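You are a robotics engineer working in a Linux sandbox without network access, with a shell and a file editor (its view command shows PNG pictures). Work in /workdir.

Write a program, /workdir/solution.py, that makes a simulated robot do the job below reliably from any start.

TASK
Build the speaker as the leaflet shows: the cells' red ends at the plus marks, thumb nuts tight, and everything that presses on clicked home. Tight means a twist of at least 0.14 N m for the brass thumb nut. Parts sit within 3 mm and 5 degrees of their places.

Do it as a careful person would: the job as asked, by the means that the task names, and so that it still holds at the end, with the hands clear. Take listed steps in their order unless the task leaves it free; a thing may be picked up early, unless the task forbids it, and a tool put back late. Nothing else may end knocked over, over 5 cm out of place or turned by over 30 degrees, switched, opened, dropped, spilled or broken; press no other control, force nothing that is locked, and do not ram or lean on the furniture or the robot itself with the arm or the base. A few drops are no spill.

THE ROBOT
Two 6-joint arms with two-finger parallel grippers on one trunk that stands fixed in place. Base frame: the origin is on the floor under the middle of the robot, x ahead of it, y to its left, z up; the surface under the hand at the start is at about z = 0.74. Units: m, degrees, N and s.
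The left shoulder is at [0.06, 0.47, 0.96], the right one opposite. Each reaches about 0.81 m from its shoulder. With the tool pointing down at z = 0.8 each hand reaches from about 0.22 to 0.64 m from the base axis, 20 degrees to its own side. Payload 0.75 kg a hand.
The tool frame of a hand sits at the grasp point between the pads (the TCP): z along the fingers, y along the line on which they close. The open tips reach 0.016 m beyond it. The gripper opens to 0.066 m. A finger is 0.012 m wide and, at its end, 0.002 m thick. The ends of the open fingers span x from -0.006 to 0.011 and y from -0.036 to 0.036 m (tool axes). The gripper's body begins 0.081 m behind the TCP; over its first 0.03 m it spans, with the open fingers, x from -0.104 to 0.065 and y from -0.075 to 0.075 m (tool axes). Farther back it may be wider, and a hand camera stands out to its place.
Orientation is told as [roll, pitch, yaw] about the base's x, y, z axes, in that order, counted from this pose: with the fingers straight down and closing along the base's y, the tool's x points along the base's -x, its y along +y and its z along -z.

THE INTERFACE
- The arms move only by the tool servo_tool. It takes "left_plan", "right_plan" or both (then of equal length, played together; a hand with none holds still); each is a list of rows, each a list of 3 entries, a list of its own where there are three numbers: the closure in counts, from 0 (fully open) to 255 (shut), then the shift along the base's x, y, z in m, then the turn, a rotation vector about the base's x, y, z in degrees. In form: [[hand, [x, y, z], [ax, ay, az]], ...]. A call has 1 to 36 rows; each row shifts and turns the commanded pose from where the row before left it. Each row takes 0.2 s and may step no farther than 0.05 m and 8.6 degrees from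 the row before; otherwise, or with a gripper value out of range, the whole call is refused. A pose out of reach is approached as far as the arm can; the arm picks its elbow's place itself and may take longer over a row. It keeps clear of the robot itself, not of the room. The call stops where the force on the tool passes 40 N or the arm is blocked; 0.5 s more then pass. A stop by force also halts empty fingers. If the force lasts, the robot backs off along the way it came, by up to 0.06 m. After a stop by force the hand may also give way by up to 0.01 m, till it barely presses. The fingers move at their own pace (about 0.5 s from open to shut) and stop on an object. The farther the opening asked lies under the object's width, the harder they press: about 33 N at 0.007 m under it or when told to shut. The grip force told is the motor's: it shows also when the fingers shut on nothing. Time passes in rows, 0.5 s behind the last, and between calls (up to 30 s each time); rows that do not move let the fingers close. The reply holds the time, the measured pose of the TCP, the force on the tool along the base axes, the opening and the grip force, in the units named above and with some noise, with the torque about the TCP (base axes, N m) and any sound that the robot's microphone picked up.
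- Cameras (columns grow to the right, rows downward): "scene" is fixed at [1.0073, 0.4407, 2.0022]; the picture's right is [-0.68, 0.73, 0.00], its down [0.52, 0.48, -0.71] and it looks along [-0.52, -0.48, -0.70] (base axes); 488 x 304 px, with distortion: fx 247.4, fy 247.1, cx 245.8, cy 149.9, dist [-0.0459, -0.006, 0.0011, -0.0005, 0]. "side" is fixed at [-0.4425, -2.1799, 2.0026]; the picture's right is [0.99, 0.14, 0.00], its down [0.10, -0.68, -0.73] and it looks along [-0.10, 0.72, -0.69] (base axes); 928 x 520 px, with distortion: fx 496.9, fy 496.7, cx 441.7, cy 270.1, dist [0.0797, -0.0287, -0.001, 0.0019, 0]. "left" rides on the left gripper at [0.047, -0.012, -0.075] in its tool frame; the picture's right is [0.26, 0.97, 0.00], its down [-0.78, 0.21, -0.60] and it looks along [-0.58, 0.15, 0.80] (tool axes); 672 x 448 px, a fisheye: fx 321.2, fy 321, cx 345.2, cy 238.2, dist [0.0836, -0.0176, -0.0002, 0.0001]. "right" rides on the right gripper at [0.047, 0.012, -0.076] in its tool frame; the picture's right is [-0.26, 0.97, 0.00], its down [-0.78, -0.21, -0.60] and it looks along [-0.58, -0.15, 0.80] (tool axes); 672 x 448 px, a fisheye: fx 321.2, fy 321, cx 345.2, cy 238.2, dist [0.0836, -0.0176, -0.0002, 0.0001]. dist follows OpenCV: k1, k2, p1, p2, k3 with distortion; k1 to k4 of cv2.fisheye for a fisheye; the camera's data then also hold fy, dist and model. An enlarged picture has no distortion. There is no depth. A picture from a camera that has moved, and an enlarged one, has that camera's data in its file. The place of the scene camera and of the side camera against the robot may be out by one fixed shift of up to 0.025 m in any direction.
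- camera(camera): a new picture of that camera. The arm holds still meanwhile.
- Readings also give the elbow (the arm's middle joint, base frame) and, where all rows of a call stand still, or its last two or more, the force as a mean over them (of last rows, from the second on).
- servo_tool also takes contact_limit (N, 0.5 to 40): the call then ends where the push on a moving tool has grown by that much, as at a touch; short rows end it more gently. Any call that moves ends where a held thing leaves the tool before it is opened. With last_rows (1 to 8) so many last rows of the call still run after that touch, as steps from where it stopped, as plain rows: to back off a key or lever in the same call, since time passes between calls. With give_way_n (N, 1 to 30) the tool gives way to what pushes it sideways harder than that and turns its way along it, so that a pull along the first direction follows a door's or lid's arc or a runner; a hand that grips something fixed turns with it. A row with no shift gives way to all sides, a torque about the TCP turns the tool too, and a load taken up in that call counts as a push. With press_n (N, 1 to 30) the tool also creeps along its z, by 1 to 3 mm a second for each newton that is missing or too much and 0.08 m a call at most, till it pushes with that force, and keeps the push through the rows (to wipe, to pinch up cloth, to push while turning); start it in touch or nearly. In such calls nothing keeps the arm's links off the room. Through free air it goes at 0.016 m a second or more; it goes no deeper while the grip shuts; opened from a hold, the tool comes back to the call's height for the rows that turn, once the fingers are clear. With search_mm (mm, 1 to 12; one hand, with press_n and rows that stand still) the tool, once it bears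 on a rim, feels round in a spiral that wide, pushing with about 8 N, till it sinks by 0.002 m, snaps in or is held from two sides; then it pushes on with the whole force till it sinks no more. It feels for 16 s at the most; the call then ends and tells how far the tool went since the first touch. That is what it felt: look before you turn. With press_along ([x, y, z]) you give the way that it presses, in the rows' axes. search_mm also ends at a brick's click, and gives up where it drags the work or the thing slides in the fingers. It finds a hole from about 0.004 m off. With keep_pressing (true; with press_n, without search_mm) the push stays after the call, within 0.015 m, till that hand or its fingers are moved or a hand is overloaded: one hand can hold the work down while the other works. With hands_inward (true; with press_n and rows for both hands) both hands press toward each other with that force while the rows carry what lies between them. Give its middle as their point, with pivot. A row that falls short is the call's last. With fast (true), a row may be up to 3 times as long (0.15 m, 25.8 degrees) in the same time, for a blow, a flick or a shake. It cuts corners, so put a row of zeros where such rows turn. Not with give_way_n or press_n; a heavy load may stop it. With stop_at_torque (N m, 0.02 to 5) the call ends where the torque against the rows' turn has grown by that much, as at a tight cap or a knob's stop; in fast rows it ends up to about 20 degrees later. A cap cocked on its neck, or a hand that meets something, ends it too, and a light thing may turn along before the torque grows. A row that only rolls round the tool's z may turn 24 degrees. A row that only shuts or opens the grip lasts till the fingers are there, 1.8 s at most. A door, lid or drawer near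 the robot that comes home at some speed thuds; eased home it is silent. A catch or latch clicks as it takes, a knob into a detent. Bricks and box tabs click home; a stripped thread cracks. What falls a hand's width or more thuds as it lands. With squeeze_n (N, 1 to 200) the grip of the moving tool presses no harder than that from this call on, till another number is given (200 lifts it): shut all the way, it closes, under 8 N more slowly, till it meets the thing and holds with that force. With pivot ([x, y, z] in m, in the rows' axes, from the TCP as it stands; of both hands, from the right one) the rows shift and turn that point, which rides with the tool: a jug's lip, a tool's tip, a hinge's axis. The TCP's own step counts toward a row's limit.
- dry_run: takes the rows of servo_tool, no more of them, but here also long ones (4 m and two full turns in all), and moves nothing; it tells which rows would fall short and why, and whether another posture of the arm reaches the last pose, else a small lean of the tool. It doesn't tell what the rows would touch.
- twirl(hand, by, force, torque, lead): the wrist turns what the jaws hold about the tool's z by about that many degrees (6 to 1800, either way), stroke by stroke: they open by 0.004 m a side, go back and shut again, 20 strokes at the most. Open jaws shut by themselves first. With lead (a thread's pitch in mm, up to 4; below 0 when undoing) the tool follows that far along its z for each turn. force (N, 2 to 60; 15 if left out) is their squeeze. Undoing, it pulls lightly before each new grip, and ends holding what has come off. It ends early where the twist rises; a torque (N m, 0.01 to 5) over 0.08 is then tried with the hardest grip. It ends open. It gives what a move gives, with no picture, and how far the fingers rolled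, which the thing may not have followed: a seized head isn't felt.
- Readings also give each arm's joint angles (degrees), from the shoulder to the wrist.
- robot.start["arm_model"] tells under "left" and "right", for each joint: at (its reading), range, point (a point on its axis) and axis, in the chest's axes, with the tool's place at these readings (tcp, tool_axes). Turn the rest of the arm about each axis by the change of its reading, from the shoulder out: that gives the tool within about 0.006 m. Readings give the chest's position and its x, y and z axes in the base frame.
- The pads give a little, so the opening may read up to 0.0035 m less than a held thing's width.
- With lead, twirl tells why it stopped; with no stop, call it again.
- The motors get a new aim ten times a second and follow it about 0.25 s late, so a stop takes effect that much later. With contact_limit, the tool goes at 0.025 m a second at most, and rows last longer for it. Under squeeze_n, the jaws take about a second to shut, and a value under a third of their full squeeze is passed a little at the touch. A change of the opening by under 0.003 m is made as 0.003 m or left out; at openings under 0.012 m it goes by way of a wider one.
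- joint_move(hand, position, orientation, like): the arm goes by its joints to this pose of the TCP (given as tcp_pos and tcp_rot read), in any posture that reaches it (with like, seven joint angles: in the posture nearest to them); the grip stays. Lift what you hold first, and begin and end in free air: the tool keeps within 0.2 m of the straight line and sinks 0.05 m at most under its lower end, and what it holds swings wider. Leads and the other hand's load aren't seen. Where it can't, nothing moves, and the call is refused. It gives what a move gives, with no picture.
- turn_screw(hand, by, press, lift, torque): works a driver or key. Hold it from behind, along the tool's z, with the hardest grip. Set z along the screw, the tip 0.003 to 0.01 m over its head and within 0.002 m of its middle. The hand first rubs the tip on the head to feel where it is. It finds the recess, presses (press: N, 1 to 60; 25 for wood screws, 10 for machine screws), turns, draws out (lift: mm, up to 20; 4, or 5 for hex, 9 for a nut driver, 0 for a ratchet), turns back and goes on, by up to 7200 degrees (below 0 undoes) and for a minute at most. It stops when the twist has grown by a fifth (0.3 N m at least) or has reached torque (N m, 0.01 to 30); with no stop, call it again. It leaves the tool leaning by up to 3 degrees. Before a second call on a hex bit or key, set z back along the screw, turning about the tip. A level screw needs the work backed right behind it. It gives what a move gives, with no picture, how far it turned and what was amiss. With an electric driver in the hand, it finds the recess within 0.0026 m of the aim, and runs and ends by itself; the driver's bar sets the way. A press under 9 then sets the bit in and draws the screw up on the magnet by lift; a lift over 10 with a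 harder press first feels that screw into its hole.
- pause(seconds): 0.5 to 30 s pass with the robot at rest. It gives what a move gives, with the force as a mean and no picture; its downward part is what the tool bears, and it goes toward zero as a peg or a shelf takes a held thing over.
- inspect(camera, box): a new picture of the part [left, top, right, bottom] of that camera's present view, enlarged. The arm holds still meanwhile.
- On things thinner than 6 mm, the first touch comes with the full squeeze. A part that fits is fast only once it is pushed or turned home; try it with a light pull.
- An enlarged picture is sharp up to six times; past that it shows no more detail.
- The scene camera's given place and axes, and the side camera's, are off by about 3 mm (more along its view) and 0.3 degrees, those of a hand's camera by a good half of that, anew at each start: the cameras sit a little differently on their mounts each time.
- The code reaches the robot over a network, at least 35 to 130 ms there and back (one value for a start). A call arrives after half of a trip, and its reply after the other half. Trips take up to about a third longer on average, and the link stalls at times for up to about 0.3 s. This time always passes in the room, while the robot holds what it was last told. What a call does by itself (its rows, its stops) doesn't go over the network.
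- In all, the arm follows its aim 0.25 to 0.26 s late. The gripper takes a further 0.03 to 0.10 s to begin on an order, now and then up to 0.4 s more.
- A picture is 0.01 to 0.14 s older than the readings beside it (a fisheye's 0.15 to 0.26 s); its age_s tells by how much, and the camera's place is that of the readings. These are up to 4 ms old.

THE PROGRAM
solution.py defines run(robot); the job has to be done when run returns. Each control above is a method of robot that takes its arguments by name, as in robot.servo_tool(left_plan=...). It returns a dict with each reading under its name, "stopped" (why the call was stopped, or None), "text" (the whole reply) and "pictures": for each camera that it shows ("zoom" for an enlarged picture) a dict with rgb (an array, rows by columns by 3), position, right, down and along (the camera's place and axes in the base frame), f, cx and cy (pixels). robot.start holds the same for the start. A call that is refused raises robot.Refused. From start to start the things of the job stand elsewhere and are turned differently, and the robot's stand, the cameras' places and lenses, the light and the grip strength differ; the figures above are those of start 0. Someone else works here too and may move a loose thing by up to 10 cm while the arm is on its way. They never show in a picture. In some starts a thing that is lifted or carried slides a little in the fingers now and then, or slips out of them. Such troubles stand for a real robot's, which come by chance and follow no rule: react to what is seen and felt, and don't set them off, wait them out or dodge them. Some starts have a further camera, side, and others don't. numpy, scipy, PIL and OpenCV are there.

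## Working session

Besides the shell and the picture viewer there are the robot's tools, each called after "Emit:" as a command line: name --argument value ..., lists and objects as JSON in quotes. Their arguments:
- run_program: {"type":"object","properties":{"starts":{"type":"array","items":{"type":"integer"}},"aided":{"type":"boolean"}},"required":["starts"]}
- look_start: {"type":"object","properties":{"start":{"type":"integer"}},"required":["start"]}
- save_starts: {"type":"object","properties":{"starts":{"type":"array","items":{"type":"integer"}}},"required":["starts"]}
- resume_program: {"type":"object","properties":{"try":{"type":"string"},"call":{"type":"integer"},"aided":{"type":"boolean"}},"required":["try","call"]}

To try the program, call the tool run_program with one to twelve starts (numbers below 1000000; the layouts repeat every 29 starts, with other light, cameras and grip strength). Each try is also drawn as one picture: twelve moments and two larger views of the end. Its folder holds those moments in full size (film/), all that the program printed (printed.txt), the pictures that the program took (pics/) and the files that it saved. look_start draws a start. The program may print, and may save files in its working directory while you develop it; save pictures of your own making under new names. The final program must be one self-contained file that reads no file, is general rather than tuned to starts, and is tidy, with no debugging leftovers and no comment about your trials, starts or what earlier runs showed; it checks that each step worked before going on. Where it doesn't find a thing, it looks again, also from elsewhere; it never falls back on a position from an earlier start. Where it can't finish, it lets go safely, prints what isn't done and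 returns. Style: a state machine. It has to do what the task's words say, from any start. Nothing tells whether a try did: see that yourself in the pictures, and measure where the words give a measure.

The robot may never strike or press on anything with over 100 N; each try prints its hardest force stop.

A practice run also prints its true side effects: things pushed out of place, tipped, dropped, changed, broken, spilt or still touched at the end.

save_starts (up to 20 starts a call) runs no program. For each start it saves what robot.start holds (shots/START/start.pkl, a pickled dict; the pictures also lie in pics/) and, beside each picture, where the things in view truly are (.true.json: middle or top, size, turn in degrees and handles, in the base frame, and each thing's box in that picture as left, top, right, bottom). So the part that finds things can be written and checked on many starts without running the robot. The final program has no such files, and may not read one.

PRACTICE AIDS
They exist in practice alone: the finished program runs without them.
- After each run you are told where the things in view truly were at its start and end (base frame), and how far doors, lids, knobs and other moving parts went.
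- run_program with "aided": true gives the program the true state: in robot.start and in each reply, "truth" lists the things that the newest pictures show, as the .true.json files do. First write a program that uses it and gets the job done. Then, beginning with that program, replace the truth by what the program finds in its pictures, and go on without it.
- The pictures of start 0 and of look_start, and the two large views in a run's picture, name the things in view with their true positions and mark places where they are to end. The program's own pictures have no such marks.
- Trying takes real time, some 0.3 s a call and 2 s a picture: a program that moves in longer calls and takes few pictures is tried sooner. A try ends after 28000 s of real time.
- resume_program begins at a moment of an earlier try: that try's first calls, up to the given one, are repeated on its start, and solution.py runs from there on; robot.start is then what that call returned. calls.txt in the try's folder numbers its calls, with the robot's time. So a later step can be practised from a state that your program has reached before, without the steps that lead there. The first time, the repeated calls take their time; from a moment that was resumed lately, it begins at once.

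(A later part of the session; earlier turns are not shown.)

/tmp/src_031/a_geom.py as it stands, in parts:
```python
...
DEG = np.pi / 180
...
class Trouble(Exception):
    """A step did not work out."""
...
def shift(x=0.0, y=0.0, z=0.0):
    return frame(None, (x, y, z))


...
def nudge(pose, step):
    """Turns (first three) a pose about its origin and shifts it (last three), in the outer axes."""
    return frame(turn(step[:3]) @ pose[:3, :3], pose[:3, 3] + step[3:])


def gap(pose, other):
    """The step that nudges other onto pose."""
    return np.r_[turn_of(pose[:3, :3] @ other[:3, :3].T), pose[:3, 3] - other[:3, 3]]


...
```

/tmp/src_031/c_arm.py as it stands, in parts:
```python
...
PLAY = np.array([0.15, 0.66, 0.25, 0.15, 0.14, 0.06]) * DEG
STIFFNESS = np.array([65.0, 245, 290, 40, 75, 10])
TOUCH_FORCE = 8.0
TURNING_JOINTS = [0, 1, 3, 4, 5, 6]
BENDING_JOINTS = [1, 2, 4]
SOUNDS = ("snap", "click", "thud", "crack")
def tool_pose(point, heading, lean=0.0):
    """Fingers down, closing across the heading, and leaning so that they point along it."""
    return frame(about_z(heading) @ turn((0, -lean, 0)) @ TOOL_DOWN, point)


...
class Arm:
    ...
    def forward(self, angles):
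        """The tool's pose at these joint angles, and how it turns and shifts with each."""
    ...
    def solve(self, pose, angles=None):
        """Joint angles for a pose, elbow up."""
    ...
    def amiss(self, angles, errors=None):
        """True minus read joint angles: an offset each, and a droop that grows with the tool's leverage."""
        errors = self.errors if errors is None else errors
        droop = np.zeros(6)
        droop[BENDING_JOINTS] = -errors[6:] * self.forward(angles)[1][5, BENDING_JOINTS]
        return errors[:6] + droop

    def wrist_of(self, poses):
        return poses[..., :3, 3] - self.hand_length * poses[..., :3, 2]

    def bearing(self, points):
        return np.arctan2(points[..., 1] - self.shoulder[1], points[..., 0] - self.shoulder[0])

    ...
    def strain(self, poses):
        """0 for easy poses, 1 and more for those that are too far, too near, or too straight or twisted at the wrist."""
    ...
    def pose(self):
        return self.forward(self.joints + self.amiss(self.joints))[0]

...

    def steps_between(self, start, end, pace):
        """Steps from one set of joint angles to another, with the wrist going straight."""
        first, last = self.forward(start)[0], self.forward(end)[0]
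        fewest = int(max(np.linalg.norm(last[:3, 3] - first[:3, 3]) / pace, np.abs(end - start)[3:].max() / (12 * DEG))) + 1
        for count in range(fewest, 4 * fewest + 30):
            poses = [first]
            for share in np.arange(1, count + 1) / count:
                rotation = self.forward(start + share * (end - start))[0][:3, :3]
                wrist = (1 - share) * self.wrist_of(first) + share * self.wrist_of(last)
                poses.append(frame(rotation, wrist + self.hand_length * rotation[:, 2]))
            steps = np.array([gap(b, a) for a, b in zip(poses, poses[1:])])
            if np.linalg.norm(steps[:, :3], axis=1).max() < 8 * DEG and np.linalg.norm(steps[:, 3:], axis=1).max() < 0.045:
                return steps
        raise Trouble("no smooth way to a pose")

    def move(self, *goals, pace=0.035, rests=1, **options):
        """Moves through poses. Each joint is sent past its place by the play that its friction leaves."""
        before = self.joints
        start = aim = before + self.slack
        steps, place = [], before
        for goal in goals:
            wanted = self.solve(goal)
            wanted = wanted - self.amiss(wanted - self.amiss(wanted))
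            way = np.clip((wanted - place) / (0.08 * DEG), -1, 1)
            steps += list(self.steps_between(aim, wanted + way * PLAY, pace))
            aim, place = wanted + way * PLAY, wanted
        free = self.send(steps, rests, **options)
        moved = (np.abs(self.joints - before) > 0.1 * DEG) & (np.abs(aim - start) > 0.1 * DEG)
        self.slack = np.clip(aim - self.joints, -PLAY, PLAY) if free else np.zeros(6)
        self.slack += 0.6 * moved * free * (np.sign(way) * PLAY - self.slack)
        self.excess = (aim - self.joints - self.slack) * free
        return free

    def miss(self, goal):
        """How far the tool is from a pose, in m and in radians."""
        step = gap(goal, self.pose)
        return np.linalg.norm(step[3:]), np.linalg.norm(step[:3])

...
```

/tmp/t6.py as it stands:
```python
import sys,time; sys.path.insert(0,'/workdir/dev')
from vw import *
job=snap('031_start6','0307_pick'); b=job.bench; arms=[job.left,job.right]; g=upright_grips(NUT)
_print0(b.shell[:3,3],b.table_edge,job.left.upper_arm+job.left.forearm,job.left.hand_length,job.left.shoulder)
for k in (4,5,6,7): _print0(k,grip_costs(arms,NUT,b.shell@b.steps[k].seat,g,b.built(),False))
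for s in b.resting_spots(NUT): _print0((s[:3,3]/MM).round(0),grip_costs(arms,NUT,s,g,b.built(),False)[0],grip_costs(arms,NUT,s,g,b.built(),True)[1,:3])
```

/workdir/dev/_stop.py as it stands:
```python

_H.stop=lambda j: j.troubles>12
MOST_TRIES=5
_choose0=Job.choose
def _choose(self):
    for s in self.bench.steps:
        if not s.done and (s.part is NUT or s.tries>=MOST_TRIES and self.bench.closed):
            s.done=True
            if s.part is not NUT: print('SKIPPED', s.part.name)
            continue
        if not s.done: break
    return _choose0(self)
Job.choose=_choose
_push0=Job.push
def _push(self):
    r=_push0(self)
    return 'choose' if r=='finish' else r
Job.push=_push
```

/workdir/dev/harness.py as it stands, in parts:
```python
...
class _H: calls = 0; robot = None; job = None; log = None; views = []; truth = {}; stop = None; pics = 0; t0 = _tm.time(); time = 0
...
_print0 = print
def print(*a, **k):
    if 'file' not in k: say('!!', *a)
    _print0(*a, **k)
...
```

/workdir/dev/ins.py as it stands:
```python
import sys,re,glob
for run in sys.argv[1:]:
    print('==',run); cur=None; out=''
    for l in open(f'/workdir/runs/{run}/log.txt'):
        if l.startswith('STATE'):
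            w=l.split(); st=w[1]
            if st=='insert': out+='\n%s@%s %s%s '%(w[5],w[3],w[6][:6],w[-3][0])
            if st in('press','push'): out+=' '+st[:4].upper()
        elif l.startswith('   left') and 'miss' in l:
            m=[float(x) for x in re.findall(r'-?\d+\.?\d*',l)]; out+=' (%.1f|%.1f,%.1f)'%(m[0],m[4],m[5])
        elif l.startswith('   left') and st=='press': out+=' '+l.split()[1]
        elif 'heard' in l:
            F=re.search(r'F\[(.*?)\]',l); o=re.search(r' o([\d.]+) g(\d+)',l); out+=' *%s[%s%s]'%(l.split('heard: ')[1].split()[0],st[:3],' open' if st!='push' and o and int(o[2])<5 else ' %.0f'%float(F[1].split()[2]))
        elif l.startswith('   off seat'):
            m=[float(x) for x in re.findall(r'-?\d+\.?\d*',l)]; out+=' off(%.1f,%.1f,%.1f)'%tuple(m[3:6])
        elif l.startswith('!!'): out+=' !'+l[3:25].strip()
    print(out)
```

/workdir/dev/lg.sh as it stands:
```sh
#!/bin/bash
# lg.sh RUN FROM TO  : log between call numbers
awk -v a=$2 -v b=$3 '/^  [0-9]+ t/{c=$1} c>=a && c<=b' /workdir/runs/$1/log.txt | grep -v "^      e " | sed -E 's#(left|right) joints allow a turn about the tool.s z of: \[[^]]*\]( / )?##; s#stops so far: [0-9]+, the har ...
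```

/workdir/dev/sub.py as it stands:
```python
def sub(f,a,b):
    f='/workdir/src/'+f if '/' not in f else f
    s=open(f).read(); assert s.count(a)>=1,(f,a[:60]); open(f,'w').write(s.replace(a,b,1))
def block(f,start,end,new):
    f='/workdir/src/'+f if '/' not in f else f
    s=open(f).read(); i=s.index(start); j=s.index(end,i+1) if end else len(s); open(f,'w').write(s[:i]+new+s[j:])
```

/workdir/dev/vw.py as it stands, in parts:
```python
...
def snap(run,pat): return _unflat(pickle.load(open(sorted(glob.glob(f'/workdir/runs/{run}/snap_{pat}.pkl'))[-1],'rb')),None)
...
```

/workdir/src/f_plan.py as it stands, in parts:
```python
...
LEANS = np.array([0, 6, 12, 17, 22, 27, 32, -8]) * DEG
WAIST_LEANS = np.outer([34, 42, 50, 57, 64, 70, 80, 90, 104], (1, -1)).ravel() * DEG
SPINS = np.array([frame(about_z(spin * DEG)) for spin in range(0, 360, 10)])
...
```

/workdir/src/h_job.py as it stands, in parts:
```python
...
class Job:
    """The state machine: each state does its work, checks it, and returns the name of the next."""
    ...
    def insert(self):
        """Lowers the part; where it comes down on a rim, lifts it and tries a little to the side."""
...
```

```bash
cd /workdir; ls runs/031_start6/snap_03*; sed -i "s/'0307_choose'/'0307_pick'/" /tmp/t6.py; timeout 100 python3 /tmp/t6.py; dev/lg.sh 031_start6 148 153 200;  dev/lg.sh 031_start6 256 261 200
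```

```text
runs/031_start6/snap_0303_check.pkl
runs/031_start6/snap_0305_choose.pkl
runs/031_start6/snap_0307_pick.pkl
runs/031_start6/snap_0319_place.pkl
runs/031_start6/snap_0320_recover.pkl
runs/031_start6/snap_0322_search.pkl
runs/031_start6/snap_0324_choose.pkl
runs/031_start6/snap_0324_pick.pkl
runs/031_start6/snap_0328_search.pkl
runs/031_start6/snap_0330_choose.pkl
runs/031_start6/snap_0330_pick.pkl
runs/031_start6/snap_0348_place.pkl
runs/031_start6/snap_0353_insert.pkl
runs/031_start6/snap_0367_press.pkl
runs/031_start6/snap_0371_check.pkl
runs/031_start6/snap_0372_choose.pkl
runs/031_start6/snap_0372_pick.pkl
runs/031_start6/snap_0376_search.pkl
runs/031_start6/snap_0386_choose.pkl
runs/031_start6/snap_0386_pick.pkl
runs/031_start6/snap_0390_search.pkl
[ 0.43 -0.05  0.74] 0.3673283560615439 0.6059242192996648 0.1997310691905493 [0.06 0.47 0.96]
4 [[0.33 0.33 0.33 0.33 0.37 0.41 0.43 0.33]
 [ inf  inf 1.08 0.37 0.33 0.33 0.36  inf]]
5 [[0.51 0.34 0.34 0.34 0.34 0.37 0.42 0.61]
 [ inf  inf  inf  inf  inf 0.66 0.34  inf]]
6 [[ inf  inf  inf  inf  inf  inf  inf  inf]
 [0.34 0.34 0.34 0.39 0.43 0.44 0.44 0.34]]
7 [[ inf  inf  inf  inf  inf  inf  inf  inf]
 [0.34 0.34 0.34 0.34 0.38 0.42 0.43 0.34]]
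[385.  36. 791.] [0.34 0.34 0.34 0.34 0.34 0.4  0.43 0.45] [ inf 0.86 0.55]
[467.  36. 791.] [ inf 0.53 0.34 0.34 0.34 0.37 0.39 0.9 ] [inf inf inf]
[385.  -7. 792.] [0.71 0.34 0.34 0.34 0.34 0.37 0.41 0.64] [0.38 0.4  0.55]
[467.  -7. 791.] [ inf  inf 0.97 0.35 0.33 0.33 0.37  inf] [ inf  inf 0.73]
[385. -49. 792.] [ inf  inf 0.41 0.34 0.34 0.34 0.38 1.43] [0.34 0.39 0.55]
[467. -49. 791.] [ inf  inf  inf  inf 0.77 0.34 0.34  inf] [1.19 0.41 0.55]
[385. -91. 792.] [ inf  inf  inf 1.17 0.39 0.33 0.33  inf] [0.33 0.38 0.54]
[467. -91. 791.] [ inf  inf  inf  inf  inf  inf 0.72  inf] [0.34 0.39 0.55]
[ 385. -134.  792.] [ inf  inf  inf  inf  inf 1.29 0.46  inf] [0.34 0.39 0.55]
[ 467. -134.  791.] [inf inf inf inf inf inf inf inf] [0.36 0.41 0.57]
[527.   0. 740.] [ inf  inf  inf  inf 2.43 1.76 0.68  inf] [inf inf inf]
[547.   0. 740.] [ inf  inf  inf  inf  inf 2.36 0.77  inf] [inf inf inf]
[527. -40. 740.] [  inf   inf   inf   inf   inf   inf 28.71   inf] [ inf  inf 1.13]
[567.   0. 740.] [  inf   inf   inf   inf   inf   inf 28.19   inf] [inf inf inf]
[527.  40. 740.] [ inf  inf 0.82 0.19 0.15 0.1  0.1   inf] [inf inf inf]
[547. -40. 740.] [  inf   inf   inf   inf   inf   inf 29.25   inf] [inf inf inf]
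[587.   0. 740.] [inf inf inf inf inf inf inf inf] [inf inf inf]
[547.  40. 740.] [ inf  inf  inf 0.67 0.05 0.05 0.08  inf] [inf inf inf]
[527. 228. 744.] [0.01 0.01 0.01 0.01 0.08 0.1  0.11 0.01] [inf inf inf]
[567. 278. 744.] [0.   0.   0.   0.   0.07 0.1  0.1  0.04] [inf inf inf]
[567. 178. 744.] [0.49 0.   0.   0.   0.   0.08 0.09 0.33] [inf inf inf]
[607. 228. 744.] [1.34 0.15 0.01 0.01 0.01 0.06 0.09 0.5 ] [inf inf inf]
 148 t228 l n3 d[0. 0. 0.] -> p[527.8 153.5 769.] F[-4.8 1.9 3.6] T[0.18 -0.08 -0.07] o17.3 g33 
 149 t230 l n6 d[3.1 -2.4 58.] -> p[528.5 153.1 808.6] F[2. -2.2 -7.2] T[-0.11 -0.16 0.12] o17.3 g33 
STATE place call 149 step 0 cell left t230 real299
 150 t233 l n9 d[-86.8 -226.3 57.4] -> p[445.4 -78.4 873.9] F[-11.2 13.6 -0.6] T[-0.11 0.01 0.04] o17.3 g33 
 151 t234 l n5 d[-0.1 6.7 -63.4] -> p[443.7 -62.8 795.2] F[16.1 -18.9 -5.7] T[0.2 0.07 -0.1] o16.9 g33 
 152 t236 l n4 d[0.9 -13. 24.3] -> p[446.6 -78.6 835.2] F[-9. 11.5 -1.3] T[-0.22 -0.07 0.1] o16.9 g33 
!! place: the left arm falls short of a pose
STATE recover call 152 step 0 cell left t236 real306
 153 t238 l n6 d[1.5 -0.1 60.4] -> p[446.5 -79.6 879.6] F[1.8 -2.1 -5.8] T[-0.27 -0.07 0.02] o16.9 g33 
 257 t369 l n3 d[0. 0. 0.] -> p[433.2 -64.1 842.4] F[8.9 -17. -1.4] T[0.21 0.02 0.08] o50.8 g0 
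 258 t373 l n16 d[246.1 395. 39.] -> p[681.8 331.3 893.3] F[-18.6 4.2 -1.3] T[0.04 -0.15 0.03] o50.8 g0 
 259 t375 l n6 d[-7.2 -2.4 -87.1] -> p[665.6 326.2 795.2] F[-4.9 1.3 -2.8] T[-0.19 -0.2 0.02] o50.8 g0 
 260 t376 l n5 d[16. 4. 40.9] -> p[683.4 327.2 835.1] F[-6.4 1.5 -3.2] T[-0.03 -0.22 0.03] o50.8 g0 
!! pick: the left arm falls short of a pose
STATE recover call 260 step 3 front panel left t376 real512
 261 t378 l n3 d[0. 0. 0.] -> p[683.6 327.2 835.5] F[-4.8 1. -2.5] T[-0.02 -0.21 0.01] o50.8 g0 
```

```bash
cd /workdir; python3 - <<'E'
import sys; sys.path.insert(0,'dev')
from sub import *
F='src/c_arm.py'
block(F,'    def steps_between','        free = self.send(steps, rests, **options)','''    def wrist_way(self, start, end):
        return self.wrist_of(self.forward(end)[0]) - self.wrist_of(self.forward(start)[0])

    def between(self, start, end, share):
        """The pose part way from one set of joint angles to another. On a long way the wrist goes straight;
        on a short one the joints turn evenly, so that none turns back."""
        angles, way = start + share * (end - start), self.wrist_way(start, end)
        return shift(*(share * way - self.wrist_way(start, angles)) * (np.linalg.norm(way) > SHORT_WAY)) @ self.forward(angles)[0]

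    def steps_between(self, start, end, pace):
        length = np.linalg.norm((self.forward(end)[0] - self.forward(start)[0])[:3, 3])
        fewest = int(max(length / pace, np.abs(end - start)[3:].max() / (12 * DEG))) + 1
        for count in range(fewest, 4 * fewest + 30):
            poses = [self.between(start, end, share) for share in np.linspace(0, 1, count + 1)]
            steps = np.array([gap(b, a) for a, b in zip(poses, poses[1:])])
            if np.linalg.norm(steps[:, :3], axis=1).max() < 8 * DEG and np.linalg.norm(steps[:, 3:], axis=1).max() < 0.045:
                return steps
        raise Trouble("no smooth way to a pose")

    def move(self, *goals, pace=0.035, rests=1, **options):
        """Moves through poses. Each joint is sent past its place by the play that its friction leaves."""
        before = self.joints
        places = [before] + [angles - self.amiss(angles - self.amiss(angles)) for angles in map(self.solve, goals)]
        length = np.linalg.norm(self.wrist_way(*places[-2:]))
        if length > SHORT_WAY:
            places.insert(-1, self.solve(self.between(*places[-2:], 1 - 0.7 * SHORT_WAY / length), places[-1]))
        start = aim = before + self.slack
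        steps = []
        for place, wanted in zip(places, places[1:]):
            way = np.clip((wanted - place) / (0.08 * DEG), -1, 1)
            steps += list(self.steps_between(aim, wanted + way * PLAY, pace))
            aim = wanted + way * PLAY
''')
sub(F,'TOUCH_FORCE = 8.0\n','TOUCH_FORCE = 8.0\nSHORT_WAY = 0.1\n')
sub('src/f_plan.py','90, 104]','90, 102, 115]')
open('dev/_stop.py','w').write('''
_H.stop=lambda j: j.troubles>14
MOST_TRIES=7
_choose0=Job.choose
def _choose(self):
    for s in self.bench.steps:
        if not s.done and s.tries>=MOST_TRIES and self.bench.closed:
            s.done=True
            print('SKIPPED', s.part.name)
            continue
        if not s.done: break
    return _choose0(self)
Job.choose=_choose
def _goon(name):
    f=getattr(Job,name)
    def g(self):
        r=f(self)
        return 'choose' if r=='finish' and not self.arm.load else r
    setattr(Job,name,g)
for _n in ('push','screw','recover'): _goon(_n)
''')
E
cat > /tmp/t7.py <<'E'
import sys,time; sys.path.insert(0,'/workdir/dev')
from vw import *
job=snap('031_start6','0307_pick'); a=job.right
rng=np.random.default_rng(0); worst=0
def send(steps,rests,**o):
    global worst
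    p=a.forward(a.joints+a.slack)[0]; j=a.joints; zs=[]
    for s in steps:
        p=nudge(p,s); j2=a.solve(p,j); worst=max(worst,np.abs(j2-j).max()/DEG); j=j2; zs.append(p[2,3])
    a.joints=j; a.zs=zs; a.n=len(steps); return True
a.send=send
t=time.time()
for k in range(60):
    for _ in range(100):
        pt=np.array([rng.uniform(.3,.68),rng.uniform(-.5,.05),rng.uniform(.8,.95)]); g=tool_pose(pt,a.bearing(pt)+rng.uniform(-2.3,2.3),rng.uniform(0,.5))
        if a.strain(g)<.9: break
    z0=a.pose[2,3]; a.move(g); 
    if k<8 or min(a.zs)<min(z0,pt[2])-.02: _print0(a.n,np.round(a.miss(g),4),'%.3f'%(min(a.zs)-min(z0,pt[2])))
_print0(worst,time.time()-t)
E
timeout 100 python3 /tmp/t7.py; ./build.sh 3900 dev/harness.py dev/_stop.py
```

```text
15 [0.   0.01] -0.002
20 [0.01 0.01] 0.003
10 [0.   0.01] -0.004
13 [0.   0.01] -0.001
9 [0.01 0.01] -0.004
10 [0.   0.01] 0.011
23 [0.01 0.01] -0.005
12 [0.01 0.01] 0.001
13.618927954780938 2.7309324741363525
2136 solution.py
```

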